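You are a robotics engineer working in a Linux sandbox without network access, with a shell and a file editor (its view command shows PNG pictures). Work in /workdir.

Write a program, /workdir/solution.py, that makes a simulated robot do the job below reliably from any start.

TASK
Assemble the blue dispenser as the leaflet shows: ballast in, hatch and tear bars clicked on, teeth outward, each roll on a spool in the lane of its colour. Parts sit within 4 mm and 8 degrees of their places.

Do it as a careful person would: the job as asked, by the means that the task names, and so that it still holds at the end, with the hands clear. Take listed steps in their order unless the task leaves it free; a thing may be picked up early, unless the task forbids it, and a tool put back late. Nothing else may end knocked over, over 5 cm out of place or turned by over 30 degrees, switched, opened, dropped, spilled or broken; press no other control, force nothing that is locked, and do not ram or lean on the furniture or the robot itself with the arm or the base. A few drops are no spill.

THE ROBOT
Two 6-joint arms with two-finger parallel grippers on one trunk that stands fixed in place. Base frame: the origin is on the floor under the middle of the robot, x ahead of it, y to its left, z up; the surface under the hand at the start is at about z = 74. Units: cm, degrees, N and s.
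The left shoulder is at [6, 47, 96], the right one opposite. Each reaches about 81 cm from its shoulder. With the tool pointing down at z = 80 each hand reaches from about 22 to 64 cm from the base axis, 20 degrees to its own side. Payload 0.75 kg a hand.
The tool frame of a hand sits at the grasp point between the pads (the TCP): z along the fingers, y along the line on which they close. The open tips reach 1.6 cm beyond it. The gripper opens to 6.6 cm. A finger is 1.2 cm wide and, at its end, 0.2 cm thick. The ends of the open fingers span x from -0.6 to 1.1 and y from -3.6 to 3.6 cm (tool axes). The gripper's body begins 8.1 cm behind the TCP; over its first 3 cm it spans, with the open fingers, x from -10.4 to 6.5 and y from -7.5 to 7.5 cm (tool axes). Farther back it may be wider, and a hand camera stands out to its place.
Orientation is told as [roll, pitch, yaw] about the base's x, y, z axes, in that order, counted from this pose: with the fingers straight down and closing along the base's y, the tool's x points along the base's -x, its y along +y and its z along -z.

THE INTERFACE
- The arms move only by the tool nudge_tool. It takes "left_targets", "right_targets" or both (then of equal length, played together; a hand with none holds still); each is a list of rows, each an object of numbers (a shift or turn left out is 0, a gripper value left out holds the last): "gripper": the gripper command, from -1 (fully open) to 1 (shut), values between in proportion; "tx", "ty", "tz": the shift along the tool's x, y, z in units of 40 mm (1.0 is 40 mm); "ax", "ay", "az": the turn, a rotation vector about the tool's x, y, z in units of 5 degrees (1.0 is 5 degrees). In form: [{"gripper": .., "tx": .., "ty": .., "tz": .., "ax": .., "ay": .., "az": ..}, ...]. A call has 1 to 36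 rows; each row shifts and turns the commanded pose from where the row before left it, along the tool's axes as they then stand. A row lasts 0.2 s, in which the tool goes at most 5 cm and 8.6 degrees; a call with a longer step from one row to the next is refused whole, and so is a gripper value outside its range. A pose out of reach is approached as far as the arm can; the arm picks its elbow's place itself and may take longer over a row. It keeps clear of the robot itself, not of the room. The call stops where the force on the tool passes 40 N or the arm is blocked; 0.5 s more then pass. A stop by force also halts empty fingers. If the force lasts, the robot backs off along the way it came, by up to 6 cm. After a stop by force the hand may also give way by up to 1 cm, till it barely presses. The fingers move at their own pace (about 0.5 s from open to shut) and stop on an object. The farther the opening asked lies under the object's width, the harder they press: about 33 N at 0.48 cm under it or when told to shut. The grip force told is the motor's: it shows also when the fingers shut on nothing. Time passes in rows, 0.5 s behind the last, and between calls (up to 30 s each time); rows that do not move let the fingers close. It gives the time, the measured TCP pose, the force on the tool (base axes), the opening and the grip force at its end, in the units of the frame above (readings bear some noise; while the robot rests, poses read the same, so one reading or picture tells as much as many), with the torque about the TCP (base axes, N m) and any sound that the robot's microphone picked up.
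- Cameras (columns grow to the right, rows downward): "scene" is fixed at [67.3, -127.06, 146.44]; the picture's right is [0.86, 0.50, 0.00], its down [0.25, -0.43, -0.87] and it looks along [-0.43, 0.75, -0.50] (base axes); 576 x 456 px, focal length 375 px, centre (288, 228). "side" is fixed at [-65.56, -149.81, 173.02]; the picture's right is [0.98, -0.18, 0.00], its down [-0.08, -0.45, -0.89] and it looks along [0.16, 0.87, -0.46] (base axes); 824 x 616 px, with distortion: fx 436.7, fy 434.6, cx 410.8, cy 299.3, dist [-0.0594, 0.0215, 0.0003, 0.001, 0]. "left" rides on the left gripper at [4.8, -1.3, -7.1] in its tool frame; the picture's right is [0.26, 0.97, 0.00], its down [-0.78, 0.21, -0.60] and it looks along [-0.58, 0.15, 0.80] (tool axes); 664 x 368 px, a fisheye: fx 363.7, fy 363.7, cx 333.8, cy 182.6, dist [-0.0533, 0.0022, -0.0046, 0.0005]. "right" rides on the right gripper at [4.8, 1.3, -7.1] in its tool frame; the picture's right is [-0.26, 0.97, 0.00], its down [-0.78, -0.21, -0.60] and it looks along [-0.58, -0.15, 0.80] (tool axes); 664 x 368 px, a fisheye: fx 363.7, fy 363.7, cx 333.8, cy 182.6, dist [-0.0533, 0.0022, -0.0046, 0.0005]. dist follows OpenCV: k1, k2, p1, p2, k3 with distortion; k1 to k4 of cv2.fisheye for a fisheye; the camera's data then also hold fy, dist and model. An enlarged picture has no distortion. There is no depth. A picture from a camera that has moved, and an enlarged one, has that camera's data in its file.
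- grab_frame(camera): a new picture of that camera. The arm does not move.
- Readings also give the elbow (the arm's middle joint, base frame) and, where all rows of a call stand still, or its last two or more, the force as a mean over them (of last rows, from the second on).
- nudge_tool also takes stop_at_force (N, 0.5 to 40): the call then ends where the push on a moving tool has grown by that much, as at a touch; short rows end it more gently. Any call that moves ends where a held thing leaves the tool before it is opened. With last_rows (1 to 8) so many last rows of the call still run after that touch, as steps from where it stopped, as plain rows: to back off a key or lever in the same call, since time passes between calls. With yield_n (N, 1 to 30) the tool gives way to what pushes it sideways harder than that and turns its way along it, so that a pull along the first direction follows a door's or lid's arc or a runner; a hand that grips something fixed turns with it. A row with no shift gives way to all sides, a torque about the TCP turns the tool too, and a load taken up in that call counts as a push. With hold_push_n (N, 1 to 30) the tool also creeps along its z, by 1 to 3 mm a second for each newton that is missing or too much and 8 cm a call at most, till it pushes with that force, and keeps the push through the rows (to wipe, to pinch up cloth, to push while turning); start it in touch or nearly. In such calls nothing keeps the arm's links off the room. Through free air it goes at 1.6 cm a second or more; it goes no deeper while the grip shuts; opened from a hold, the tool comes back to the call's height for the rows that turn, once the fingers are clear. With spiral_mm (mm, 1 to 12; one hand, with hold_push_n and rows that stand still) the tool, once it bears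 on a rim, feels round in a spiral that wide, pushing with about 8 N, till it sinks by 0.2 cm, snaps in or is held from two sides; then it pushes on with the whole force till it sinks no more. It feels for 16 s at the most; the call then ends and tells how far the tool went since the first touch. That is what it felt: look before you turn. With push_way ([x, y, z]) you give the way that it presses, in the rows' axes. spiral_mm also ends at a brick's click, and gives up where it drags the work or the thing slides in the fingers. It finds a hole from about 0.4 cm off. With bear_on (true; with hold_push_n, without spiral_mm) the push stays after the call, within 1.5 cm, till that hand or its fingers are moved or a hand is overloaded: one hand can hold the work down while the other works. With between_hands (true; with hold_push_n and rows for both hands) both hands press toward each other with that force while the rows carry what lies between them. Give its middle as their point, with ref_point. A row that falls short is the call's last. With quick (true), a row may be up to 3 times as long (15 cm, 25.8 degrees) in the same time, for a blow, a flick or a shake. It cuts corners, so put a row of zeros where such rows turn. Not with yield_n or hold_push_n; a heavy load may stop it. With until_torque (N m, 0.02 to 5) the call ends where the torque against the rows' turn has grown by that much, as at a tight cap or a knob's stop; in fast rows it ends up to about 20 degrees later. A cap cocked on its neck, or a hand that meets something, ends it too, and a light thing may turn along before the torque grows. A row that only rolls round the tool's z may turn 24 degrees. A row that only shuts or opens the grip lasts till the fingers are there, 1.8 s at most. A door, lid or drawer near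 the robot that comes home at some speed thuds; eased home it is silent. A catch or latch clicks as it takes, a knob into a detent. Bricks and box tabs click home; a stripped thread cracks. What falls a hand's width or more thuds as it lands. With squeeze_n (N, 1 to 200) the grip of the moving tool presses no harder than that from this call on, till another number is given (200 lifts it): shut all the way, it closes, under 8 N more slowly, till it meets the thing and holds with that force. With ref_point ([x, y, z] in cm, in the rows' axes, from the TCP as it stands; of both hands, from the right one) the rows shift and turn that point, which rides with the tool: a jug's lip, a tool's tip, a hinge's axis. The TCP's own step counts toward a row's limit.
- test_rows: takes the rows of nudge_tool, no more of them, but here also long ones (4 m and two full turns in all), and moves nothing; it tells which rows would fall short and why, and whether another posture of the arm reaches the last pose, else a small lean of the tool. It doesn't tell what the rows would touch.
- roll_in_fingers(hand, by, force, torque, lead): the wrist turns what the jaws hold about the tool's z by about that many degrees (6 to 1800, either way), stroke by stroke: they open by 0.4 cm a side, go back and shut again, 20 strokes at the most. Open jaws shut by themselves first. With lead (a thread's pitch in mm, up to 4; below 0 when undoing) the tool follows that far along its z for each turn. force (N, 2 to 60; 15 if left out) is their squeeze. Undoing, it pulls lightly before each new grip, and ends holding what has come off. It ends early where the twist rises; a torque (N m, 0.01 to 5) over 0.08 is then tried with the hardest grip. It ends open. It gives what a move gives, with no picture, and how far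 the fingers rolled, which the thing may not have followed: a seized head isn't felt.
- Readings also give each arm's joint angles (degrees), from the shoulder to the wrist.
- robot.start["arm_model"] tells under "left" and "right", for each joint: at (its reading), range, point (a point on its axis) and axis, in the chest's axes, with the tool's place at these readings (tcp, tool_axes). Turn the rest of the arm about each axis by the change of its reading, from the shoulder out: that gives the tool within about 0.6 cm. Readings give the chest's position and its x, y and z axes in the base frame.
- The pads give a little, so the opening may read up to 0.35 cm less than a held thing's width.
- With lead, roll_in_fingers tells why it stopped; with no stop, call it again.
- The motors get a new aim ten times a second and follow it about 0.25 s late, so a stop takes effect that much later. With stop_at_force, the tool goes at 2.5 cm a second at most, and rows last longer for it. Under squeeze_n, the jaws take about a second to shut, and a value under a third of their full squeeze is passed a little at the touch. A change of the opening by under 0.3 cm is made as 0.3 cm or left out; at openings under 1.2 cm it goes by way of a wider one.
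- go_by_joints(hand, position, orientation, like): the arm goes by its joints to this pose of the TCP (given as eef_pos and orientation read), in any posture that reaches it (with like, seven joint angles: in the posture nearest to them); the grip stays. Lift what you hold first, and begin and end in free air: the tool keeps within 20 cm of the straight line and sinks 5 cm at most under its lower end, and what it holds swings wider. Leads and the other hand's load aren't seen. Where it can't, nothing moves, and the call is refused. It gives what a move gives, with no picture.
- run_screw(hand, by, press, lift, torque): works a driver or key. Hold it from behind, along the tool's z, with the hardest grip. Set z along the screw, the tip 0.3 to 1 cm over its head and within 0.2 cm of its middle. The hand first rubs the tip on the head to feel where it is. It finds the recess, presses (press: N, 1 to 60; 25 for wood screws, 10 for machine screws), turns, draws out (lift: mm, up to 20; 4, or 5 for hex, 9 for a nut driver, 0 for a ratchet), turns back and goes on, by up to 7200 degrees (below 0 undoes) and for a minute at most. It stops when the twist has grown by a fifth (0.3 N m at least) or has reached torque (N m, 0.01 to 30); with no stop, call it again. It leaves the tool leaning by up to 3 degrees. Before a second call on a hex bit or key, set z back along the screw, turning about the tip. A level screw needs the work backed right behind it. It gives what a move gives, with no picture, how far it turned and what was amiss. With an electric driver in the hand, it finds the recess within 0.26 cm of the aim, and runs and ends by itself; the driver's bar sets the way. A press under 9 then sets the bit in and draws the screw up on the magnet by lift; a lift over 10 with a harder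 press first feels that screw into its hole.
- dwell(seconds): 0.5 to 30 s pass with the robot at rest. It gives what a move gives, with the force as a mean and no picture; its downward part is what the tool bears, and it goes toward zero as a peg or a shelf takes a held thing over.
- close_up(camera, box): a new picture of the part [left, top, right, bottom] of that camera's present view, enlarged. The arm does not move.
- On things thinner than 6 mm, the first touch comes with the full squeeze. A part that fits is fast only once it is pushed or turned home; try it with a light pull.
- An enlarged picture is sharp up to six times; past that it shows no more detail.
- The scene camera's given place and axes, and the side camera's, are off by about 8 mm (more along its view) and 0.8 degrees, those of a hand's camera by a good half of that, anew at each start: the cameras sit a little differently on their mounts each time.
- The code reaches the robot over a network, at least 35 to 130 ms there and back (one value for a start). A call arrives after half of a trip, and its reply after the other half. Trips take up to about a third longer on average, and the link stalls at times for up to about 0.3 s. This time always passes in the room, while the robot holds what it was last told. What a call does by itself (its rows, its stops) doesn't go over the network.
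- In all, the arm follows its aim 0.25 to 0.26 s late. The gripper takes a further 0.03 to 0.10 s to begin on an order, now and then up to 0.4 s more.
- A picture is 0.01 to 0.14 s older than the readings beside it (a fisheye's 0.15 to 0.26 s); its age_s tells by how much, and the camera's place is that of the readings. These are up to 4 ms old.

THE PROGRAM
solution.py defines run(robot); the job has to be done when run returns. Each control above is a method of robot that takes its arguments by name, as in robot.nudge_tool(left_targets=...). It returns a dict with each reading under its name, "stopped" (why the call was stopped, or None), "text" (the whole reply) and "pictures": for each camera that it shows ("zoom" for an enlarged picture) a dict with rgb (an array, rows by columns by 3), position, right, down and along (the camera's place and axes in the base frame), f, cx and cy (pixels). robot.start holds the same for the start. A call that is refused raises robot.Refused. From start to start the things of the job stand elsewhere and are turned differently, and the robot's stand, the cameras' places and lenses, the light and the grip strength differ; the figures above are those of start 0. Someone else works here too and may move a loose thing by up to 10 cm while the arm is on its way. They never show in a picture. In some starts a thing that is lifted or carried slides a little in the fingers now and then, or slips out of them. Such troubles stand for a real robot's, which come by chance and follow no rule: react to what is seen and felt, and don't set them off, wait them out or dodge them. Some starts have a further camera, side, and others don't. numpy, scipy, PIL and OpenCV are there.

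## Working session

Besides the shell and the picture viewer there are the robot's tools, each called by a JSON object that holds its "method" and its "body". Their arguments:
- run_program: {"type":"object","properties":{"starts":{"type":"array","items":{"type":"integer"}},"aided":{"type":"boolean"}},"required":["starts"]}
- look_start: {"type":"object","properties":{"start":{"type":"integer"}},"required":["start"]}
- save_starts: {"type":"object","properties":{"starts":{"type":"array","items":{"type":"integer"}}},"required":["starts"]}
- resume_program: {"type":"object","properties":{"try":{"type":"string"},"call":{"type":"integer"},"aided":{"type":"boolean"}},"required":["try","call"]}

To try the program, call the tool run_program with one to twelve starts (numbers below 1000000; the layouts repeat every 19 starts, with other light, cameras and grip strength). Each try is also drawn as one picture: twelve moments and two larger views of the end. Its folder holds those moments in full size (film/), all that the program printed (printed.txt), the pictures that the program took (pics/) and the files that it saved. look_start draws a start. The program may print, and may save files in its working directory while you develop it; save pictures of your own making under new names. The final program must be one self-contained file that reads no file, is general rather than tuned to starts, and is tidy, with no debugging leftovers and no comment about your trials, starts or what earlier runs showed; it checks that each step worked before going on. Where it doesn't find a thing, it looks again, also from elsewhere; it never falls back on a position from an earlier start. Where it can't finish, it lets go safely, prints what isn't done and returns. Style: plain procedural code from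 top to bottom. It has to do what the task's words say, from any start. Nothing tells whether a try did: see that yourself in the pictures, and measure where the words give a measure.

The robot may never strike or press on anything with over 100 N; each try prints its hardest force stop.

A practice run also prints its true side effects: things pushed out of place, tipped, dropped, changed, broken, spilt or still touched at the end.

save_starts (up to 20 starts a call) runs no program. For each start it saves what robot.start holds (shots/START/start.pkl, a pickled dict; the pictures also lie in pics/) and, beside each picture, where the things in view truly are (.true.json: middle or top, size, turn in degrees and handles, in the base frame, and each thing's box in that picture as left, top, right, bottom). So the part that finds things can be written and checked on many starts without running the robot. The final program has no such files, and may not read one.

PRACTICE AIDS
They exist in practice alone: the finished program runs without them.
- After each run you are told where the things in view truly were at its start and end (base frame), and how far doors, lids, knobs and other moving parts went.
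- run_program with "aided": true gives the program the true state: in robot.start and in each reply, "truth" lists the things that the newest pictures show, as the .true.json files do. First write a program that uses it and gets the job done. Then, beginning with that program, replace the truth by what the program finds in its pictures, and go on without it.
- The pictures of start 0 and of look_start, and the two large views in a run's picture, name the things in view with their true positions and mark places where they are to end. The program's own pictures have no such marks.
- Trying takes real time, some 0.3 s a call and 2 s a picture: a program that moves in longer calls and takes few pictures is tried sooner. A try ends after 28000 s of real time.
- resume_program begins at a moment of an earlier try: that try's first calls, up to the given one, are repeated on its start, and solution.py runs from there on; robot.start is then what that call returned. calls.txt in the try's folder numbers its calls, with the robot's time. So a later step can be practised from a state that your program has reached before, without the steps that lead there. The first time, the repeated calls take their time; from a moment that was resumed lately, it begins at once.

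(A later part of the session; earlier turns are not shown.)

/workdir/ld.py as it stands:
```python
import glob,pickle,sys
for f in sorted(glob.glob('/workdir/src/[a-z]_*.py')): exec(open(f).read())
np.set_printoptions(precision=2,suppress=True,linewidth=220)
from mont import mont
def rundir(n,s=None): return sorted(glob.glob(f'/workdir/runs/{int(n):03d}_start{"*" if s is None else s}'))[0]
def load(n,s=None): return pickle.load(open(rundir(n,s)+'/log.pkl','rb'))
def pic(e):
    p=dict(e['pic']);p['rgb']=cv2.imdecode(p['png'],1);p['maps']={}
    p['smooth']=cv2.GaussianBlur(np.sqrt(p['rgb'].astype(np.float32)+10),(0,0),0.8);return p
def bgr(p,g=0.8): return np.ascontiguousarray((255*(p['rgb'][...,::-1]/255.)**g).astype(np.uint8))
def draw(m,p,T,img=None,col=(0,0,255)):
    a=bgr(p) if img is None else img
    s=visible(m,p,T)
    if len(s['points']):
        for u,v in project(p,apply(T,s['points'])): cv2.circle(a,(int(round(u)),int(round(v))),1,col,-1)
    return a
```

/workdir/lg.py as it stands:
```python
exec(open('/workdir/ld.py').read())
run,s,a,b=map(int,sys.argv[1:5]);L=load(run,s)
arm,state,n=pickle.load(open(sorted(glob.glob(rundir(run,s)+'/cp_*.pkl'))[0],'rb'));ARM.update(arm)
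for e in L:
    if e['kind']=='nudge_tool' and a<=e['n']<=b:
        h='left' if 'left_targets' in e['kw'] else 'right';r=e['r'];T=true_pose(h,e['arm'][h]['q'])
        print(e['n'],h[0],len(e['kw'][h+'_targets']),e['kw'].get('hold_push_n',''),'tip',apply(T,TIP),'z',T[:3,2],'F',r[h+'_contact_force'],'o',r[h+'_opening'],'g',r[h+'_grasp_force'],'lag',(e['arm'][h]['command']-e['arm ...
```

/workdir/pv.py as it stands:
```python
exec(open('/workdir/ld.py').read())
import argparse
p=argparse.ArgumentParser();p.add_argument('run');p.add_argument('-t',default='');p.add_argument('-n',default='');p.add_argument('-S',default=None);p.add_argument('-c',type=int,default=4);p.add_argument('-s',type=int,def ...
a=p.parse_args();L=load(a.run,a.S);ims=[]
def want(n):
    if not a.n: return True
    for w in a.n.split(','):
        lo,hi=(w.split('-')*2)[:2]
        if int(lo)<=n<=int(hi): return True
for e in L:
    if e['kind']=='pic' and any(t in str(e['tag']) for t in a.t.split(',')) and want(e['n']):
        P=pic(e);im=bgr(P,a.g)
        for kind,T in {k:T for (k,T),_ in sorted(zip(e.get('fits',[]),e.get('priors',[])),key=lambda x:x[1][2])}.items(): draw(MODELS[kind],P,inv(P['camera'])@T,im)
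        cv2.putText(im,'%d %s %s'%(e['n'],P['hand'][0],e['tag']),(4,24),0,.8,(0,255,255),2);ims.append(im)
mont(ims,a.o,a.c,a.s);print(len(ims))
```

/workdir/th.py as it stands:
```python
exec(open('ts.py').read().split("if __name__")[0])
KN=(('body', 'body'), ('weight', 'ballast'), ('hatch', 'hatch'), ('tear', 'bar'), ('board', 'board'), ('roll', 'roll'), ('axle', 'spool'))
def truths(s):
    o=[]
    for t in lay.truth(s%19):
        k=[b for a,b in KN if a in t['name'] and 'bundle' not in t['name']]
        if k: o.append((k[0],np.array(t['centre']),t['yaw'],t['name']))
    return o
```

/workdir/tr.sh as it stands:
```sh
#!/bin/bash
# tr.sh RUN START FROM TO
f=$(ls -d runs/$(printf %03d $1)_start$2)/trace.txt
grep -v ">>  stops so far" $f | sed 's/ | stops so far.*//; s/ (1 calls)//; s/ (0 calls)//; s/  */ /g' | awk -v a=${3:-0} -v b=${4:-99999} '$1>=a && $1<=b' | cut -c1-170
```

{"method": "run_program", "body": {"starts": [47,48,50,51,39,45,52,53,56,40,74,57], "aided": true}}

```text
start 47: the program ran to its end; ended at 1002 s after 447 calls; force stops 0; side effects: none; picture: runs/032_start47/film.png
truly, at the start (base frame, cm): blue dispenser body middle [42.9, -0.1, 78.6], turned -83.0 degrees; axle spool middle [28.9, 14.5, 76.7], turned 93.0 degrees; cream stay tape roll middle [51.9, -40.3, 75.5], turned 179.0 degrees; axle spool middle [38.9, 15.1, 76.7], turned 93.0 degrees; purple stay tape roll middle [55.8, 32.3, 75.5], turned 149.0 degrees; axle spool middle [48.9, 15.7, 76.7], turned 93.0 degrees; red stay tape roll middle [29.7, 26.0, 75.5], turned -84.0 degrees; iron ballast weight middle [34.5, -32.2, 75.0], turned -164.0 degrees; steel tear bar middle [60.6, -16.8, 74.5], turned 140.0 degrees; steel tear bar middle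 [59.7, -7.8, 74.5], turned -27.0 degrees; steel tear bar middle [41.8, -23.7, 74.5], turned 71.0 degrees; black ballast hatch middle [48.6, -19.7, 74.9], turned 105.0 degrees; spool board middle [38.9, 15.1, 74.6], turned -87.0 degrees
truly, at the end (base frame, cm): blue dispenser body middle [42.9, -0.2, 78.6], turned -82.0 degrees; axle spool middle [45.8, 5.7, 81.2], turned 8.0 degrees; cream stay tape roll middle [45.9, 5.7, 81.0], turned 7.0 degrees; axle spool middle [46.5, 0.3, 81.2], turned -172.0 degrees; purple stay tape roll middle [46.5, 0.2, 81.1], turned -173.0 degrees; axle spool middle [47.3, -5.1, 81.2], turned 8.0 degrees; red stay tape roll middle [47.3, -5.1, 81.1], turned 8.0 degrees; iron ballast weight middle [37.6, -0.8, 76.4], turned -83.0 degrees; steel tear bar middle [32.5, 4.0, 81.8], turned -82.0 degrees; steel tear bar middle [33.9, -7.1, 81.8], turned -82.0 degrees; steel tear bar middle [33.2, -1.5, 81.8], turned -82.0 degrees; black ballast hatch middle [37.5, -0.9, 78.5], turned 98.0 degrees; long partition middle [42.3, -62.7, 76.8], turned -84.0 degrees; long partition middle [46.8, -62.2, 76.8], turned -84.0 degrees; short partition middle [51.3, -61.7, 76.8], turned -84.0 degrees; spool board middle [38.5, 14.9, 74.6], turned -85.0 degrees
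seated 8 calls 447 real 2132

start 48: the program ran to its end; ended at 1137 s after 510 calls; force stops 0; side effects: none; picture: runs/032_start48/film.png
truly, at the start (base frame, cm): blue dispenser body middle [53.5, 0.6, 78.6], turned 4.0 degrees; axle spool middle [32.9, 19.5, 76.7], turned 89.0 degrees; cream stay tape roll middle [54.7, -34.8, 75.5], turned -169.0 degrees; axle spool middle [31.4, 4.6, 76.2], turned 117.0 degrees; purple stay tape roll middle [50.8, 30.8, 75.5], turned -87.0 degrees; axle spool middle [52.9, 19.0, 76.7], turned 89.0 degrees; red stay tape roll middle [35.7, 34.2, 75.5], turned 121.0 degrees; iron ballast weight middle [35.1, -23.4, 75.0], turned -86.0 degrees; steel tear bar middle [45.9, -16.4, 74.5], turned 89.0 degrees; steel tear bar middle [33.8, -39.0, 74.5], turned -71.0 degrees; steel tear bar middle [27.8, -26.8, 74.5], turned -1.0 degrees; black ballast hatch middle [36.2, -12.9, 74.9], turned 9.0 degrees; spool board middle [42.9, 19.3, 74.6], turned -91.0 degrees
truly, at the end (base frame, cm): blue dispenser body middle [53.5, 0.5, 78.6], turned 4.0 degrees; axle spool middle [47.8, 3.9, 81.2], turned 94.0 degrees; cream stay tape roll middle [47.8, 3.9, 81.0], turned -86.0 degrees; axle spool middle [58.9, 4.6, 81.2], turned 94.0 degrees; purple stay tape roll middle [53.2, 4.3, 81.1], turned 94.0 degrees; axle spool middle [53.3, 4.2, 81.2], turned -86.0 degrees; red stay tape roll middle [58.9, 4.6, 81.1], turned 94.0 degrees; iron ballast weight middle [53.9, -4.7, 76.4], turned -176.0 degrees; steel tear bar middle [59.7, -8.9, 81.8], turned 5.0 degrees; steel tear bar middle [54.1, -9.2, 81.8], turned 4.0 degrees; steel tear bar middle [48.5, -9.6, 81.8], turned 4.0 degrees; black ballast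 hatch middle [53.8, -4.8, 78.5], turned 4.0 degrees; long partition middle [35.6, -61.2, 76.8], turned -89.0 degrees; long partition middle [40.1, -61.1, 76.8], turned -89.0 degrees; short partition middle [44.6, -61.0, 76.8], turned -89.0 degrees; slotted partition stand middle [44.6, -61.0, 75.0], turned -89.0 degrees
seated 8 calls 510 real 2409

start 50: the program ran to its end; ended at 1034 s after 504 calls; force stops 0; side effects: none; picture: runs/032_start50/film.png
truly, at the start (base frame, cm): blue dispenser body middle [49.9, -14.9, 78.6], turned -101.0 degrees; axle spool middle [38.1, 3.0, 76.7], turned 101.0 degrees; cream stay tape roll middle [64.9, -47.4, 75.5], turned -23.0 degrees; axle spool middle [34.8, -31.1, 76.2], turned -89.0 degrees; purple stay tape roll middle [66.3, 21.9, 75.5], turned 53.0 degrees; axle spool middle [57.7, 6.9, 76.7], turned 101.0 degrees; red stay tape roll middle [45.0, 19.4, 75.5], turned -7.0 degrees; iron ballast weight middle [50.1, -34.7, 75.0], turned -15.0 degrees; steel tear bar middle [47.4, -41.6, 74.5], turned -50.0 degrees; steel tear bar middle [32.2, -4.5, 74.5], turned 19.0 degrees; steel tear bar middle [33.9, -52.1, 74.5], turned -159.0 degrees; black ballast hatch middle [68.9, -19.0, 74.9], turned 71.0 degrees; spool board middle [47.9, 5.0, 74.6], turned -79.0 degrees
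truly, at the end (base frame, cm): blue dispenser body middle [49.7, -15.0, 78.6], turned -100.0 degrees; axle spool middle [54.5, -10.0, 81.2], turned -10.0 degrees; cream stay tape roll middle [54.5, -10.0, 81.1], turned -10.0 degrees; axle spool middle [52.4, -21.3, 81.2], turned -10.0 degrees; purple stay tape roll middle [53.4, -15.7, 81.1], turned 170.0 degrees; axle spool middle [53.4, -15.7, 81.2], turned 170.0 degrees; red stay tape roll middle [52.5, -21.3, 81.0], turned 170.0 degrees; iron ballast weight middle [44.4, -13.9, 76.4], turned 80.0 degrees; steel tear bar middle [40.2, -13.3, 81.8], turned -100.0 degrees; steel tear bar middle [41.1, -7.8, 81.8], turned -100.0 degrees; steel tear bar middle [39.2, -18.8, 81.8], turned -100.0 degrees; black ballast hatch middle [44.5, -14.0, 78.5], turned -100.0 degrees; long partition middle [38.0, -71.8, 76.8], turned -93.0 degrees; long partition middle [42.5, -72.0, 76.8], turned -93.0 degrees; short partition middle [47.0, -72.3, 76.8], turned -93.0 degrees; slotted partition stand middle [47.0, -72.3, 75.0], turned -93.0 degrees
seated 8 calls 504 real 2133

start 51: the program ran to its end; ended at 1135 s after 523 calls; force stops 0; side effects: none; picture: runs/032_start51/film.png
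truly, at the start (base frame, cm): blue dispenser body middle [47.5, -0.7, 78.6], turned -11.0 degrees; axle spool middle [41.8, 18.0, 76.7], turned 83.0 degrees; cream stay tape roll middle [54.0, -32.4, 75.5], turned 77.0 degrees; axle spool middle [51.7, 16.7, 76.7], turned 83.0 degrees; purple stay tape roll middle [67.1, 29.1, 75.5], turned -161.0 degrees; axle spool middle [61.6, 15.4, 76.7], turned 83.0 degrees; red stay tape roll middle [50.1, 30.4, 75.5], turned -107.0 degrees; iron ballast weight middle [33.4, -6.4, 75.0], turned 76.0 degrees; steel tear bar middle [44.8, -35.9, 74.5], turned -97.0 degrees; steel tear bar middle [64.5, -34.7, 74.5], turned -51.0 degrees; steel tear bar middle [62.5, -42.5, 74.5], turned 93.0 degrees; black ballast hatch middle [39.1, -19.3, 74.9], turned -51.0 degrees; spool board middle [51.7, 16.7, 74.6], turned -97.0 degrees
truly, at the end (base frame, cm): blue dispenser body middle [47.5, -0.7, 78.6], turned -11.0 degrees; axle spool middle [42.6, 4.1, 81.2], turned 79.0 degrees; cream stay tape roll middle [42.6, 4.1, 81.1], turned -101.0 degrees; axle spool middle [48.1, 3.0, 81.2], turned -101.0 degrees; purple stay tape roll middle [48.1, 3.0, 81.0], turned -109.0 degrees; axle spool middle [53.8, 1.9, 81.2], turned -102.0 degrees; red stay tape roll middle [53.8, 1.9, 81.0], turned -102.0 degrees; iron ballast weight middle [46.5, -6.0, 76.4], turned 169.0 degrees; steel tear bar middle [45.6, -10.2, 81.8], turned -11.0 degrees; steel tear bar middle [51.1, -11.3, 81.8], turned -11.0 degrees; steel tear bar middle [40.1, -9.1, 81.8], turned -11.0 degrees; black ballast hatch middle [46.5, -5.9, 78.5], turned -11.0 degrees; long partition middle [28.9, -58.3, 76.8], turned -103.0 degrees; long partition middle [33.2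, -59.3, 76.8], turned -103.0 degrees; short partition middle [37.6, -60.4, 76.8], turned -103.0 degrees; slotted partition stand middle [37.6, -60.4, 75.0], turned -103.0 degrees
Looking again, as the ballast is not where it was.
seated 8 calls 523 real 2498

start 39: the program ran to its end; ended at 921 s after 402 calls; force stops 1, the hardest at 40 N; side effects: none; picture: runs/032_start39/film.png
truly, at the start (base frame, cm): blue dispenser body middle [52.6, -4.6, 78.6], turned -119.0 degrees; axle spool middle [32.7, 3.2, 76.2], turned -172.0 degrees; cream stay tape roll middle [49.4, -38.4, 75.5], turned -5.0 degrees; axle spool middle [55.6, 23.0, 76.2], turned 55.0 degrees; purple stay tape roll middle [71.2, 22.4, 75.5], turned 4.0 degrees; axle spool middle [59.0, 11.5, 76.7], turned 80.0 degrees; red stay tape roll middle [37.2, 28.4, 75.5], turned 44.0 degrees; iron ballast weight middle [53.0, -23.8, 75.0], turned 34.0 degrees; steel tear bar middle [27.2, -10.5, 74.5], turned 9.0 degrees; steel tear bar middle [60.3, -34.3, 74.5], turned -85.0 degrees; steel tear bar middle [41.0, -20.8, 74.5], turned -143.0 degrees; black ballast hatch middle [31.0, -38.7, 74.9], turned -51.0 degrees; spool board middle [49.1, 13.2, 74.6], turned -100.0 degrees
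truly, at the end (base frame, cm): blue dispenser body middle [52.3, -4.8, 78.6], turned -117.0 degrees; axle spool middle [32.7, 3.2, 76.2], turned -172.0 degrees; cream stay tape roll middle [49.4, -38.4, 75.5], turned -5.0 degrees; axle spool middle [55.6, 23.0, 76.2], turned 55.0 degrees; purple stay tape roll middle [71.2, 22.4, 75.5], turned 4.0 degrees; axle spool middle [59.0, 11.5, 76.7], turned 80.0 degrees; red stay tape roll middle [37.2, 28.4, 75.5], turned 44.0 degrees; iron ballast weight middle [47.7, -2.3, 76.4], turned 63.0 degrees; steel tear bar middle [41.1, -5.3, 81.8], turned -117.0 degrees; steel tear bar middle [49.0, 1.3, 79.9], turned -123.0 degrees; steel tear bar middle [43.7, -0.3, 81.8], turned -117.0 degrees; black ballast hatch middle [47.6, -2.3, 78.5], turned -118.0 degrees; bundle of white board middle [75.6, -53.2, 76.7], turned -103.0 degrees; short partition middle [45.0, -65.6, 76.8], turned -100.0 degrees; dispenser leaflet middle [78.3, -16.8, 87.3], turned -99.0 degrees; short partition middle [40.5, -64.8, 76.8], turned -100.0 degrees
Looking again, as the bar does not sit right.
Looking again, as the fingers missed the bar.
Looking again, as the bar could not be brought to its place.
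Looking again, as the bar could not be brought to its place.
Looking again, as the bar could not be brought to its place.
  File "solution.py", line 2055, in attempt   File "solution.py", line 2180, in recover RuntimeError: too many recoveries
seated 4 calls 402 real 1866

start 45: the program ran to its end; ended at 1748 s after 674 calls; force stops 2, the hardest at 40 N; side effects: none; picture: runs/032_start45/film.png
truly, at the start (base frame, cm): blue dispenser body middle [53.1, 4.9, 78.6], turned -88.0 degrees; axle spool middle [34.7, -3.5, 76.2], turned -179.0 degrees; cream stay tape roll middle [62.8, -37.0, 75.5], turned -34.0 degrees; axle spool middle [41.9, 20.3, 76.7], turned 98.0 degrees; purple stay tape roll middle [56.8, 33.8, 75.5], turned -177.0 degrees; axle spool middle [51.8, 21.6, 76.7], turned 98.0 degrees; red stay tape roll middle [37.7, 34.3, 75.5], turned -28.0 degrees; iron ballast weight middle [44.5, -20.4, 75.0], turned 99.0 degrees; steel tear bar middle [53.9, -10.8, 74.5], turned 103.0 degrees; steel tear bar middle [48.0, -8.8, 74.5], turned -142.0 degrees; steel tear bar middle [31.6, -15.2, 74.5], turned 72.0 degrees; black ballast hatch middle [55.9, -18.4, 74.9], turned -149.0 degrees; spool board middle [41.9, 20.3, 74.6], turned -82.0 degrees
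truly, at the end (base frame, cm): blue dispenser body middle [53.2, 4.9, 78.6], turned -88.0 degrees; axle spool middle [34.5, -2.4, 76.2], turned -175.0 degrees; cream stay tape roll middle [56.8, 10.8, 81.0], turned -179.0 degrees; axle spool middle [41.9, 20.4, 76.7], turned 98.0 degrees; purple stay tape roll middle [57.2, 36.9, 75.5], turned 169.0 degrees; axle spool middle [56.8, 10.6, 81.2], turned -178.0 degrees; red stay tape roll middle [37.7, 34.3, 75.5], turned -28.0 degrees; iron ballast weight middle [47.9, 4.8, 76.4], turned 92.0 degrees; steel tear bar middle [43.5, 4.6, 81.8], turned -88.0 degrees; steel tear bar middle [43.3, 10.2, 81.8], turned -89.0 degrees; steel tear bar middle [43.6, -1.0, 81.8], turned -88.0 degrees; black ballast hatch middle [47.8, 4.7, 78.5], turned -88.0 degrees; spool board middle [41.9, 20.4, 74.6], turned -82.0 degrees; long partition middle [40.3, -58.7, 76.8], turned -88.0 degrees; long partition middle [44.8, -58.5, 76.8], turned -88.0 degrees; short partition middle [49.3, -58.4, 76.8], turned -88.0 degrees
Looking again, as the bar slipped out of the fingers.
Looking again, as the bar does not go in.
Looking again, as the bar slipped out of the fingers.
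Looking again, as the roll slipped out of the fingers.
Looking again, as the roll slipped out of the fingers.
  File "solution.py", line 2055, in attempt   File "solution.py", line 2180, in recover RuntimeError: too many recoveries
seated 6 calls 674 real 4020

start 52: the program ran to its end; ended at 1160 s after 528 calls; force stops 0; side effects: none; picture: runs/032_start52/film.png
truly, at the start (base frame, cm): blue dispenser body middle [52.4, 7.1, 78.6], turned -66.0 degrees; axle spool middle [37.8, 24.9, 76.7], turned 91.0 degrees; cream stay tape roll middle [51.9, -26.5, 75.5], turned -59.0 degrees; axle spool middle [47.8, 25.2, 76.7], turned 91.0 degrees; purple stay tape roll middle [41.7, 37.8, 75.5], turned -85.0 degrees; axle spool middle [57.8, 25.4, 76.7], turned 91.0 degrees; red stay tape roll middle [26.8, 36.9, 75.5], turned -139.0 degrees; iron ballast weight middle [38.4, -13.5, 75.0], turned -157.0 degrees; steel tear bar middle [35.9, 1.3, 74.5], turned -79.0 degrees; steel tear bar middle [65.2, -21.7, 74.5], turned -164.0 degrees; steel tear bar middle [35.0, -21.0, 74.5], turned 13.0 degrees; black ballast hatch middle [28.1, 6.8, 74.9], turned -75.0 degrees; spool board middle [47.8, 25.2, 74.6], turned -89.0 degrees
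truly, at the end (base frame, cm): blue dispenser body middle [52.3, 7.0, 78.6], turned -66.0 degrees; axle spool middle [53.5, 13.5, 81.2], turned -156.0 degrees; cream stay tape roll middle [53.5, 13.5, 81.1], turned 24.0 degrees; axle spool middle [58.0, 3.5, 81.2], turned -155.0 degrees; purple stay tape roll middle [55.7, 8.4, 81.0], turned -155.0 degrees; axle spool middle [55.8, 8.4, 81.2], turned 25.0 degrees; red stay tape roll middle [58.0, 3.5, 81.0], turned -155.0 degrees; iron ballast weight middle [47.5, 4.8, 76.4], turned -65.0 degrees; steel tear bar middle [41.1, 8.1, 81.8], turned -66.0 degrees; steel tear bar middle [43.4, 3.0, 81.8], turned -66.0 degrees; steel tear bar middle [45.8, -2.1, 81.8], turned -65.0 degrees; black ballast hatch middle [47.4, 4.8, 78.5], turned -65.0 degrees; long partition middle [42.8, -52.0, 76.8], turned -83.0 degrees; long partition middle [47.3, -51.5, 76.8], turned -83.0 degrees; short partition middle [51.7, -51.0, 76.8], turned -83.0 degrees; spool board middle [47.1, 25.5, 74.6], turned -88.0 degrees
seated 8 calls 528 real 2469

start 53: the program ran to its end; ended at 1736 s after 801 calls; force stops 0; side effects: none; picture: runs/032_start53/film.png
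truly, at the start (base frame, cm): blue dispenser body middle [42.1, -10.0, 78.6], turned 176.0 degrees; axle spool middle [52.0, 20.3, 76.2], turned 5.0 degrees; cream stay tape roll middle [65.8, -39.2, 75.5], turned 20.0 degrees; axle spool middle [49.2, 6.3, 76.7], turned 89.0 degrees; purple stay tape roll middle [67.3, 23.3, 75.5], turned 44.0 degrees; axle spool middle [59.2, 6.0, 76.7], turned 89.0 degrees; red stay tape roll middle [37.9, 21.9, 75.5], turned 18.0 degrees; iron ballast weight middle [48.5, -53.4, 75.0], turned 86.0 degrees; steel tear bar middle [52.4, -30.5, 74.5], turned -133.0 degrees; steel tear bar middle [35.1, -25.6, 74.5], turned 142.0 degrees; steel tear bar middle [43.5, -44.4, 74.5], turned 175.0 degrees; black ballast hatch middle [58.8, -11.3, 74.9], turned -25.0 degrees; spool board middle [49.2, 6.3, 74.6], turned -91.0 degrees
truly, at the end (base frame, cm): blue dispenser body middle [42.1, -10.0, 78.6], turned 175.0 degrees; axle spool middle [36.0, -13.3, 81.2], turned -95.0 degrees; cream stay tape roll middle [47.3, -14.2, 81.1], turned -95.0 degrees; axle spool middle [47.3, -14.2, 81.2], turned 85.0 degrees; purple stay tape roll middle [41.7, -13.7, 81.1], turned -95.0 degrees; axle spool middle [41.7, -13.7, 81.2], turned 84.0 degrees; red stay tape roll middle [36.0, -13.4, 81.0], turned -94.0 degrees; iron ballast weight middle [42.6, -4.8, 76.4], turned -5.0 degrees; steel tear bar middle [48.4, -0.8, 81.8], turned 175.0 degrees; steel tear bar middle [37.3, 0.1, 81.8], turned 176.0 degrees; steel tear bar middle [42.9, -0.3, 81.8], turned 176.0 degrees; black ballast hatch middle [42.5, -4.7, 78.5], turned -5.0 degrees; long partition middle [38.8, -71.8, 76.8], turned -91.0 degrees; long partition middle [43.3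, -71.9, 76.8], turned -91.0 degrees; short partition middle [47.8, -72.0, 76.8], turned -91.0 degrees; slotted partition stand middle [47.8, -72.0, 75.0], turned -91.0 degrees
Looking again, as the roll does not go over the spool.
Looking again, as the reel does not go in.
seated 8 calls 801 real 4064

start 56: the program ran to its end; ended at 1098 s after 502 calls; force stops 0; side effects: none; picture: runs/032_start56/film.png
truly, at the start (base frame, cm): blue dispenser body middle [41.9, 2.3, 78.6], turned -99.0 degrees; axle spool middle [36.4, 20.0, 76.7], turned 87.0 degrees; cream stay tape roll middle [54.5, -30.5, 75.5], turned -63.0 degrees; axle spool middle [46.4, 19.5, 76.7], turned 87.0 degrees; purple stay tape roll middle [62.3, 33.4, 75.5], turned -39.0 degrees; axle spool middle [56.4, 19.0, 76.7], turned 87.0 degrees; red stay tape roll middle [34.2, 33.2, 75.5], turned -58.0 degrees; iron ballast weight middle [26.4, -22.9, 75.0], turned -70.0 degrees; steel tear bar middle [29.8, -11.9, 74.5], turned 96.0 degrees; steel tear bar middle [33.8, -38.1, 74.5], turned 82.0 degrees; steel tear bar middle [35.4, -26.8, 74.5], turned 106.0 degrees; black ballast hatch middle [56.4, -15.8, 74.9], turned -148.0 degrees; spool board middle [46.4, 19.5, 74.6], turned -93.0 degrees; dispenser leaflet middle [73.7, -0.5, 87.3], turned -90.0 degrees
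truly, at the end (base frame, cm): blue dispenser body middle [41.9, 2.3, 78.6], turned -99.0 degrees; axle spool middle [46.4, 7.4, 81.2], turned 171.0 degrees; cream stay tape roll middle [46.4, 7.4, 81.1], turned 171.0 degrees; axle spool middle [44.8, -3.7, 81.2], turned -9.0 degrees; purple stay tape roll middle [45.5, 1.7, 81.0], turned -9.0 degrees; axle spool middle [45.5, 1.7, 81.2], turned 171.0 degrees; red stay tape roll middle [44.8, -3.7, 81.1], turned 171.0 degrees; iron ballast weight middle [36.7, 3.2, 76.4], turned -99.0 degrees; steel tear bar middle [31.4, -1.7, 81.8], turned -99.0 degrees; steel tear bar middle [32.3, 3.8, 81.8], turned -99.0 degrees; steel tear bar middle [33.1, 9.3, 81.8], turned -99.0 degrees; black ballast hatch middle [36.6, 3.2, 78.6], turned -99.0 degrees; long partition middle [34.9, -59.7, 76.8], turned -91.0 degrees; long partition middle [39.4, -59.7, 76.8], turned -91.0 degrees; short partition middle [43.9, -59.8, 76.8], turned -91.0 degrees; slotted partition stand middle [43.9, -59.8, 75.0], turned -91.0 degrees
Looking again, as the roll is not where it was.
seated 8 calls 502 real 2364

start 40: the program ran to its end; ended at 1081 s after 500 calls; force stops 0; side effects: none; picture: runs/032_start40/film.png
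truly, at the start (base frame, cm): blue dispenser body middle [50.1, -2.2, 78.6], turned -97.0 degrees; axle spool middle [45.2, 15.3, 76.7], turned 89.0 degrees; cream stay tape roll middle [73.4, -35.3, 75.5], turned -127.0 degrees; axle spool middle [55.2, 15.0, 76.7], turned 89.0 degrees; purple stay tape roll middle [56.6, 27.5, 75.5], turned 81.0 degrees; axle spool middle [65.2, 14.8, 76.7], turned 89.0 degrees; red stay tape roll middle [40.2, 29.2, 75.5], turned 120.0 degrees; iron ballast weight middle [59.1, -20.6, 75.0], turned -99.0 degrees; steel tear bar middle [50.2, -18.9, 74.5], turned 128.0 degrees; steel tear bar middle [52.0, -31.3, 74.5], turned 127.0 degrees; steel tear bar middle [48.1, -43.7, 74.5], turned 169.0 degrees; black ballast hatch middle [41.0, -22.1, 74.9], turned 101.0 degrees; spool board middle [55.2, 15.0, 74.6], turned -91.0 degrees
truly, at the end (base frame, cm): blue dispenser body middle [49.9, -2.1, 78.6], turned -97.0 degrees; axle spool middle [54.2, 2.9, 81.2], turned 173.0 degrees; cream stay tape roll middle [54.2, 3.2, 81.0], turned -6.0 degrees; axle spool middle [53.6, -2.7, 81.2], turned 174.0 degrees; purple stay tape roll middle [53.5, -2.8, 81.0], turned -7.0 degrees; axle spool middle [53.0, -8.1, 81.2], turned 173.0 degrees; red stay tape roll middle [53.0, -8.1, 81.1], turned -7.0 degrees; iron ballast weight middle [44.6, -1.4, 76.4], turned -97.0 degrees; steel tear bar middle [40.2, -1.0, 81.8], turned -97.0 degrees; steel tear bar middle [40.9, 4.5, 81.8], turned -96.0 degrees; steel tear bar middle [39.6, -6.6, 81.8], turned -96.0 degrees; black ballast hatch middle [44.6, -1.5, 78.5], turned 83.0 degrees; long partition middle [44.0, -64.0, 76.8], turned -91.0 degrees; long partition middle [48.5, -64.0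, 76.8], turned -91.0 degrees; short partition middle [53.0, -64.1, 76.8], turned -91.0 degrees; slotted partition stand middle [53.0, -64.1, 75.0], turned -91.0 degrees
seated 8 calls 500 real 2407

start 74: the program ran to its end; ended at 1676 s after 691 calls; force stops 0; side effects: none; picture: runs/032_start74/film.png
truly, at the start (base frame, cm): blue dispenser body middle [44.4, -8.2, 78.6], turned 67.0 degrees; axle spool middle [34.3, 14.1, 76.7], turned 90.0 degrees; cream stay tape roll middle [34.6, -39.5, 75.5], turned 87.0 degrees; axle spool middle [44.3, 14.2, 76.7], turned 90.0 degrees; purple stay tape roll middle [60.9, 27.6, 75.5], turned 112.0 degrees; axle spool middle [54.3, 14.2, 76.7], turned 90.0 degrees; red stay tape roll middle [42.4, 29.7, 75.5], turned -128.0 degrees; iron ballast weight middle [69.4, -28.9, 75.0], turned -36.0 degrees; steel tear bar middle [39.1, -25.7, 74.5], turned 39.0 degrees; steel tear bar middle [52.3, -33.4, 74.5], turned 162.0 degrees; steel tear bar middle [44.2, -39.8, 74.5], turned -169.0 degrees; black ballast hatch middle [63.8, 7.0, 74.9], turned -115.0 degrees; spool board middle [44.3, 14.2, 74.6], turned -90.0 degrees
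truly, at the end (base frame, cm): blue dispenser body middle [44.4, -8.2, 78.6], turned 67.0 degrees; axle spool middle [41.0, -6.7, 81.2], turned 157.0 degrees; cream stay tape roll middle [38.7, -11.8, 81.1], turned -24.0 degrees; axle spool middle [38.8, -11.8, 81.2], turned -24.0 degrees; purple stay tape roll middle [41.0, -6.7, 81.0], turned 157.0 degrees; axle spool middle [43.1, -1.7, 81.2], turned 156.0 degrees; red stay tape roll middle [43.1, -1.7, 81.0], turned -24.0 degrees; iron ballast weight middle [49.4, -10.2, 76.4], turned -113.0 degrees; steel tear bar middle [51.1, -17.2, 81.8], turned 66.0 degrees; steel tear bar middle [55.6, -6.9, 81.8], turned 67.0 degrees; steel tear bar middle [53.3, -12.0, 81.8], turned 67.0 degrees; black ballast hatch middle [49.3, -10.3, 78.5], turned 67.0 degrees; long partition middle [38.0, -63.9, 76.8], turned -92.0 degrees; long partition middle [42.5, -64.1, 76.8], turned -92.0 degrees; short partition middle [47.0, -64.3, 76.8], turned -92.0 degrees; slotted partition stand middle [47.0, -64.3, 75.0], turned -92.0 degrees
Looking again, as the spool is not where it was.
Looking again, as the roll does not slide down its spool.
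Looking again, as the spool is not where it was.
seated 8 calls 691 real 3407

start 57: the program ran to its end; ended at 1225 s after 570 calls; force stops 0; side effects: none; picture: runs/032_start57/film.png
truly, at the start (base frame, cm): blue dispenser body middle [48.7, 1.8, 78.6], turned -71.0 degrees; axle spool middle [38.3, 17.6, 76.7], turned 97.0 degrees; cream stay tape roll middle [70.6, -33.5, 75.5], turned 12.0 degrees; axle spool middle [50.8, 33.2, 76.2], turned -39.0 degrees; purple stay tape roll middle [65.6, 34.3, 75.5], turned -18.0 degrees; axle spool middle [58.1, 19.9, 76.7], turned 97.0 degrees; red stay tape roll middle [30.3, 27.9, 75.5], turned 93.0 degrees; iron ballast weight middle [56.1, -29.0, 75.0], turned 65.0 degrees; steel tear bar middle [37.4, -25.6, 74.5], turned 122.0 degrees; steel tear bar middle [41.0, -14.9, 74.5], turned 68.0 degrees; steel tear bar middle [55.4, -17.6, 74.5], turned 159.0 degrees; black ballast hatch middle [65.8, -18.3, 74.9], turned 50.0 degrees; spool board middle [48.2, 18.8, 74.6], turned -83.0 degrees
truly, at the end (base frame, cm): blue dispenser body middle [48.3, 1.9, 78.6], turned -72.0 degrees; axle spool middle [50.2, 8.2, 81.2], turned 18.0 degrees; cream stay tape roll middle [50.2, 8.2, 81.0], turned -162.0 degrees; axle spool middle [53.8, -2.4, 81.2], turned 18.0 degrees; purple stay tape roll middle [52.0, 2.9, 81.1], turned 18.0 degrees; axle spool middle [51.9, 2.9, 81.2], turned -162.0 degrees; red stay tape roll middle [53.8, -2.4, 81.0], turned 18.0 degrees; iron ballast weight middle [43.2, 0.1, 76.4], turned 108.0 degrees; steel tear bar middle [40.9, -6.5, 81.8], turned -72.0 degrees; steel tear bar middle [39.1, -1.2, 81.8], turned -72.0 degrees; steel tear bar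 middle [37.3, 4.1, 81.8], turned -71.0 degrees; black ballast hatch middle [43.3, 0.2, 78.5], turned 108.0 degrees; long partition middle [50.4, -60.9, 76.8], turned -82.0 degrees; spool board middle [47.2, 19.3, 74.6], turned -85.0 degrees; long partition middle [54.9, -60.2, 76.8], turned -82.0 degrees; short partition middle [59.3, -59.6, 76.8], turned -82.0 degrees
Looking again, as the fingers missed the bar.
seated 8 calls 570 real 2666
```

```bash
cd /workdir && ls runs/032_start51 runs/032_start51/film | head -40; cat rl.py | head -30; ./tr.sh 32 39 200 330 | grep -v "settle\|CHECK" | head -90
```

```text
runs/032_start51:
calls.txt
cp_0066.pkl
cp_0068.pkl
cp_0136.pkl
cp_0158.pkl
cp_0185.pkl
cp_0218.pkl
cp_0249.pkl
cp_0350.pkl
cp_0439.pkl
film
film.png
log.pkl
pics
printed.txt
solution.py
trace.txt

runs/032_start51/film:
00_0s.png
01_34s.png
02_65s.png
03_133s.png
04_207s.png
05_293s.png
06_364s.png
07_456s.png
08_564s.png
09_781s.png
10_968s.png
11_1135s.png
exec(open('th.py').read())
run=sys.argv[1]
for d in sorted(glob.glob(f'runs/{int(run):03d}_start*')):
    s=int(d.split('start')[1]);L=load(run,s);P=[e for e in L if e['kind']=='pic'];out=[]
    for a,e in zip(P,P[1:]):
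        if e['tag'] in('peek reel','line_up reel') and e.get('fits') and e['fits'][0][0]=='reel':
            q=[p[2] for p in e['priors']];R=e['fits'][int(np.argmax([p[2] if p[0]=='reel' else 0 for p in e['priors']]))][1]
            Bs=[f[1] for f in e['fits'] if f[0]=='body']
            blind=not Bs
            B=Bs[-1] if Bs else [f[1] for f in a['fits'] if f[0]=='body'][-1]
            tb=[t for x in (e,a) for t in x['truth'] if 'body' in t['name']][:1];tr=sorted([t for t in e['truth'] if 'roll' in t['name']],key=lambda t:-t['centre'][2])[:1]
            if not tb or not tr: continue
            tb,tr=tb[0],tr[0]
            yaw=heading(B[:3,0]);rel=turn('z',-yaw)@(np.array(tr['centre'])-tb['centre']);bel=apply(inv(B),R[:3,3])
            out.append('%d%s%s lean%.0f dx%.2f dy%.2f'%(e['n'],e['pic']['hand'][0],'B' if blind else 's',gap(a['tool'],e['tool'])[1] if blind else 0,rel[0]-bel[0],rel[1]-bel[1]))
    print(s,' | '.join(out))
 200 seize 3.33 (6 calls)
 202 fit bar q=0.69 [ 0.04 0.02 -0.13 -0.57 -0.64 -0.13]
 202 plan (11.39 (0 right w3.4/t13 None) put down [30. -7. 74.])
 202 put_down bar [30. -7. 74.]
 204 fit bar q=0.76 [ 0.01 0.02 -0.01 -0.51 0.21 -0.1 ]
 206 press 3/10 [12.56 -9.24 -7.12] ang 17.9 F [-0.1, 1.9, 7.0]
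 207 press 1/6 [12.57 -9.23 -7.12] ang 17.9 F [0.8, 3.9, 6.6]
 207 let_go bar 1.60
 209 plan (1.44 (0.78 left w3.4/t14 0) place 0)
 209 take bar (0.78 left w3.4/t14 0)
 212 fit bar q=0.74 [ 0.02 0.14 -0.1 0.15 0.35 -0.54]
 212 fit bar q=0.39 [ 0. 0.17 -0. -0.02 0.07 -0.35]
 219 seize 3.33 (7 calls)
 221 fit bar q=0.66 [ 0. 0.02 -0.04 0.2 0.02 -0.43]
 221 plan (-7.47 (0 left w3.4/t15 None) place 0)
 221 line_up bar body [-5.6 -9.5 7. ] 1.00
 223 fit bar q=0.88 [-0.04 0.02 0.05 0.41 -0.83 -0.35]
 223 fit body q=0.88 [ 0.13 -0.05 0.06 -0.05 -0.07 0.05]
 223 see_seat [-0.05 -0.07 2.96] ang 1.4
 227 fit bar q=0.94 [ 0.01 0.02 -0.01 0.03 0.05 -0.53]
 227 fit body q=0.86 [ 0.09 0.03 0.05 0.12 -0.03 0.12]
 227 see_seat [ 0.06 -0.12 0.85] ang 0.5
 234 fit bar q=0.94 [ 0.01 0.02 -0.01 0.12 0.13 -0.43]
 234 fit body q=0.86 [-0.04 -0.04 0.04 0.07 0.03 -0.12]
 234 see_seat [0.02 0.06 1.15] ang 0.1
 236 wiggle [0.12 0.42 0.61] ang 0.6
 237 wiggle [0.25 0.66 0.59] ang 1.0
 237 dip -0.05: [0.25 0.66 0.59] ang 1.0 (3 calls)
 238 press 4/6 [0.25 0.65 0.59] ang 0.9 F [9.0, -10.4, 7.4]
 238 before 
 239 bear_down 20 [0.21 0.52 0.59] ang 4.1 F [15.2, -17.2, 19.5] 
 240 bear_down 27 [0.18 0.52 0.35] ang 6.0 F [19.6, -19.8, 25.5] 
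 241 >> stopped in row 6 (left hand): the force on the tool passed its limit at 40 N (the readings are from after the stop); the commanded pose is now the measured one st
 241 bear_down 32 [ 0.1 -0.02 -0.2 ] ang 6.4 F [-8.2, 8.8, 0.1] 
 242 bear_down 6 [ 0.08 0.14 -0.19] ang 8.0 F [8.6, -9.8, 10.5] 
 242 let_go bar 1.00
 244 confirm left bar body [-5.6 -9.5 7. ] 0.40
 245 fit body q=0.87 [-0.03 -0.01 0.07 0.07 0.05 0.03]
 245 see_seat [ 0.05 0.16 -0.21] ang 8.1
 245 fit bar q=0.61 [-0.46 0.38 0.57 -3.84 -7.77 -0.06]
 245 fit bar q=0.52 [ 0.33 -0. 0.88 -1.34 -4.21 -0.16]
 245 !! confirm the bar does not sit right
 245 recover
 245 take_survey .
 278 take_stock body[53,-4] roll[37,29] roll[71,23] roll[50,-38] spool[33,3] spool[59,12] spool[56,23] board[49,14] hatch[48,-2] ballast[48,-2] bar[46,5] bar[44,-0] bar[4
 278 plan (1.24 (0.58 left w3.4/t14 0) place 0)
 278 take bar (0.58 left w3.4/t14 0)
 281 fit bar q=0.45 [-0.01 -0.14 -0.1 -1.78 1.38 -1.42]
 281 fit bar q=0.46 [-0.02 -0.14 -0.09 -1.96 1.43 -1.57]
 281 fit bar q=0.45 [-0.39 -0.49 -0.95 -2.18 -1.99 -0.57]
 281 fit bar q=0.23 [ 0.13 0.17 0.7 -1.04 -2.79 0.58]
 281 fit bar q=0.44 [-0.38 0.04 -1.64 -1.53 3.46 -2.08]
 281 fit bar q=0.44 [ 0.22 0.26 -0.11 -1.97 2.28 -2.85]
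 281 fit bar q=0.31 [ 0.01 -0.03 0.04 -1.47 -1.73 -0.15]
 281 fit bar q=0.31 [ 0.05 0.43 -0.07 -1.89 1.58 -1.77]
 290 !! seize the fingers missed the bar
 290 !! take the fingers missed the bar
 290 recover
 290 take_survey .
 322 inspect bar .
 327 inspect bar [46.23 5.05] -> [('bar', array([ 47.4, 6.7, 75.4, 77.5, -127.1, -53. ]), np.True_)] (5 calls)
 327 take_stock body[53,-4] roll[37,29] roll[71,23] roll[50,-38] spool[33,3] spool[59,12] spool[56,23] board[49,13] hatch[48,-2] ballast[48,-2] bar[44,-0] bar[42,-5] bar[
 327 plan (inf None None None)
 327 in_the_way bar . 1.00 inf
 327 plan (inf None None None)
 327 plan (inf None None None)
 327 plan (inf None None None)
 327 plan (inf None None None)
 327 plan (inf None None None)
 327 plan (inf None None None)
 327 recover
 327 take_survey .
```

```bash
cd /workdir && python3 lg.py 32 39 228 245 | cut -c1-220; python3 pv.py 32 -S 39 -n 234,245,281 -c 3 -s 640
```

```text
228 l 2  tip [46.51  4.9  83.12] z [ 0.2  -0.1  -0.98] F [-14.0, 15.1, -1.2] o 3.37 g 33.0 lag [ 0.1  0.4  0.2  1.5 -0.7  0.1]
229 l 2  tip [46.99  4.71 82.77] z [ 0.22 -0.11 -0.97] F [2.0, -3.2, 4.9] o 3.37 g 33.2 lag [ 0.   0.2  1.4  1.6 -1.3  0.1]
230 l 6  tip [46.84  5.02 82.42] z [ 0.22 -0.11 -0.97] F [-1.1, 1.2, 2.3] o 3.37 g 33.3 lag [-0.1  0.5  0.4  1.5 -0.2 -0.2]
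231 l 7  tip [46.6   4.72 82.78] z [ 0.21 -0.11 -0.97] F [0.2, -0.4, 4.1] o 3.37 g 33.6 lag [ 0.   0.6  0.4  1.6 -0.3 -0.2]
232 l 6  tip [46.66  4.78 82.75] z [ 0.21 -0.1  -0.97] F [-0.3, -1.5, 2.9] o 3.37 g 32.9 lag [ 0.   0.6  0.4  1.6 -0.4 -0.2]
233 l 6  tip [46.78  4.76 82.81] z [ 0.22 -0.11 -0.97] F [3.7, -3.6, 4.3] o 3.37 g 32.9 lag [ 0.   0.6  0.6  1.4 -0.5 -0.1]
235 l 6  tip [46.95  4.64 82.24] z [ 0.22 -0.11 -0.97] F [-12.7, 13.1, 5.7] o 3.37 g 33.0 lag [-0.   1.   1.1  1.4 -0.9  0.1]
236 l 19  tip [47.06  4.51 82.27] z [ 0.22 -0.11 -0.97] F [10.5, -12.2, 11.4] o 3.37 g 33.1 lag [-0.   0.7  1.7  1.4 -1.1 -0.1]
237 l 19  tip [47.21  4.29 82.25] z [ 0.23 -0.12 -0.97] F [12.3, -14.2, 11.8] o 3.37 g 32.9 lag [ 0.   0.4  2.1  1.4 -0.8  0. ]
238 l 6 4 tip [47.2   4.29 82.25] z [ 0.22 -0.12 -0.97] F [9.0, -10.4, 7.4] o 3.37 g 33.0 lag [ 0.   0.3  2.2  1.5 -1.  -0. ]
239 l 12 18.24844185621442 tip [47.09  4.4  82.25] z [ 0.26 -0.16 -0.95] F [15.2, -17.2, 19.5] o 3.37 g 33.7 lag [ 0.1  2.1 -5.5 -0.7  6.1  0.5]
240 l 12 24.348246183573938 tip [47.09  4.44 82.  ] z [ 0.28 -0.18 -0.94] F [19.6, -19.8, 25.5] o 3.37 g 32.0 lag [-0.   0.5 -2.8 -0.4  3.6  0.5]
241 l 12 28.647110358241164 tip [46.64  4.76 81.46] z [ 0.29 -0.18 -0.94] F [-8.2, 8.8, 0.1] o 3.33 g 33.0 lag [ 0.2  0.2 -2.5 -0.5  2.1 -0.3]
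242 l 12 5.333190163087313 tip [46.78  4.71 81.47] z [ 0.31 -0.2  -0.93] F [8.6, -9.8, 10.5] o 3.33 g 33.0 lag [-0.   0.1 -1.4 -0.6  2.4  0.3]
243 l 5  tip [46.79  4.69 81.5 ] z [ 0.31 -0.2  -0.93] F [3.6, -4.9, 1.7] o 4.35 g 0.1 lag [ 0.1 -0.6  0.2 -0.3 -0.1  0.1]
244 l 6  tip [46.14  5.29 83.68] z [ 0.28 -0.17 -0.94] F [-0.7, 0.9, -7.4] o 4.35 g 0.0 lag [ 0.1 -2.9 -1.2 -0.1  0.1  0.4]
3
```

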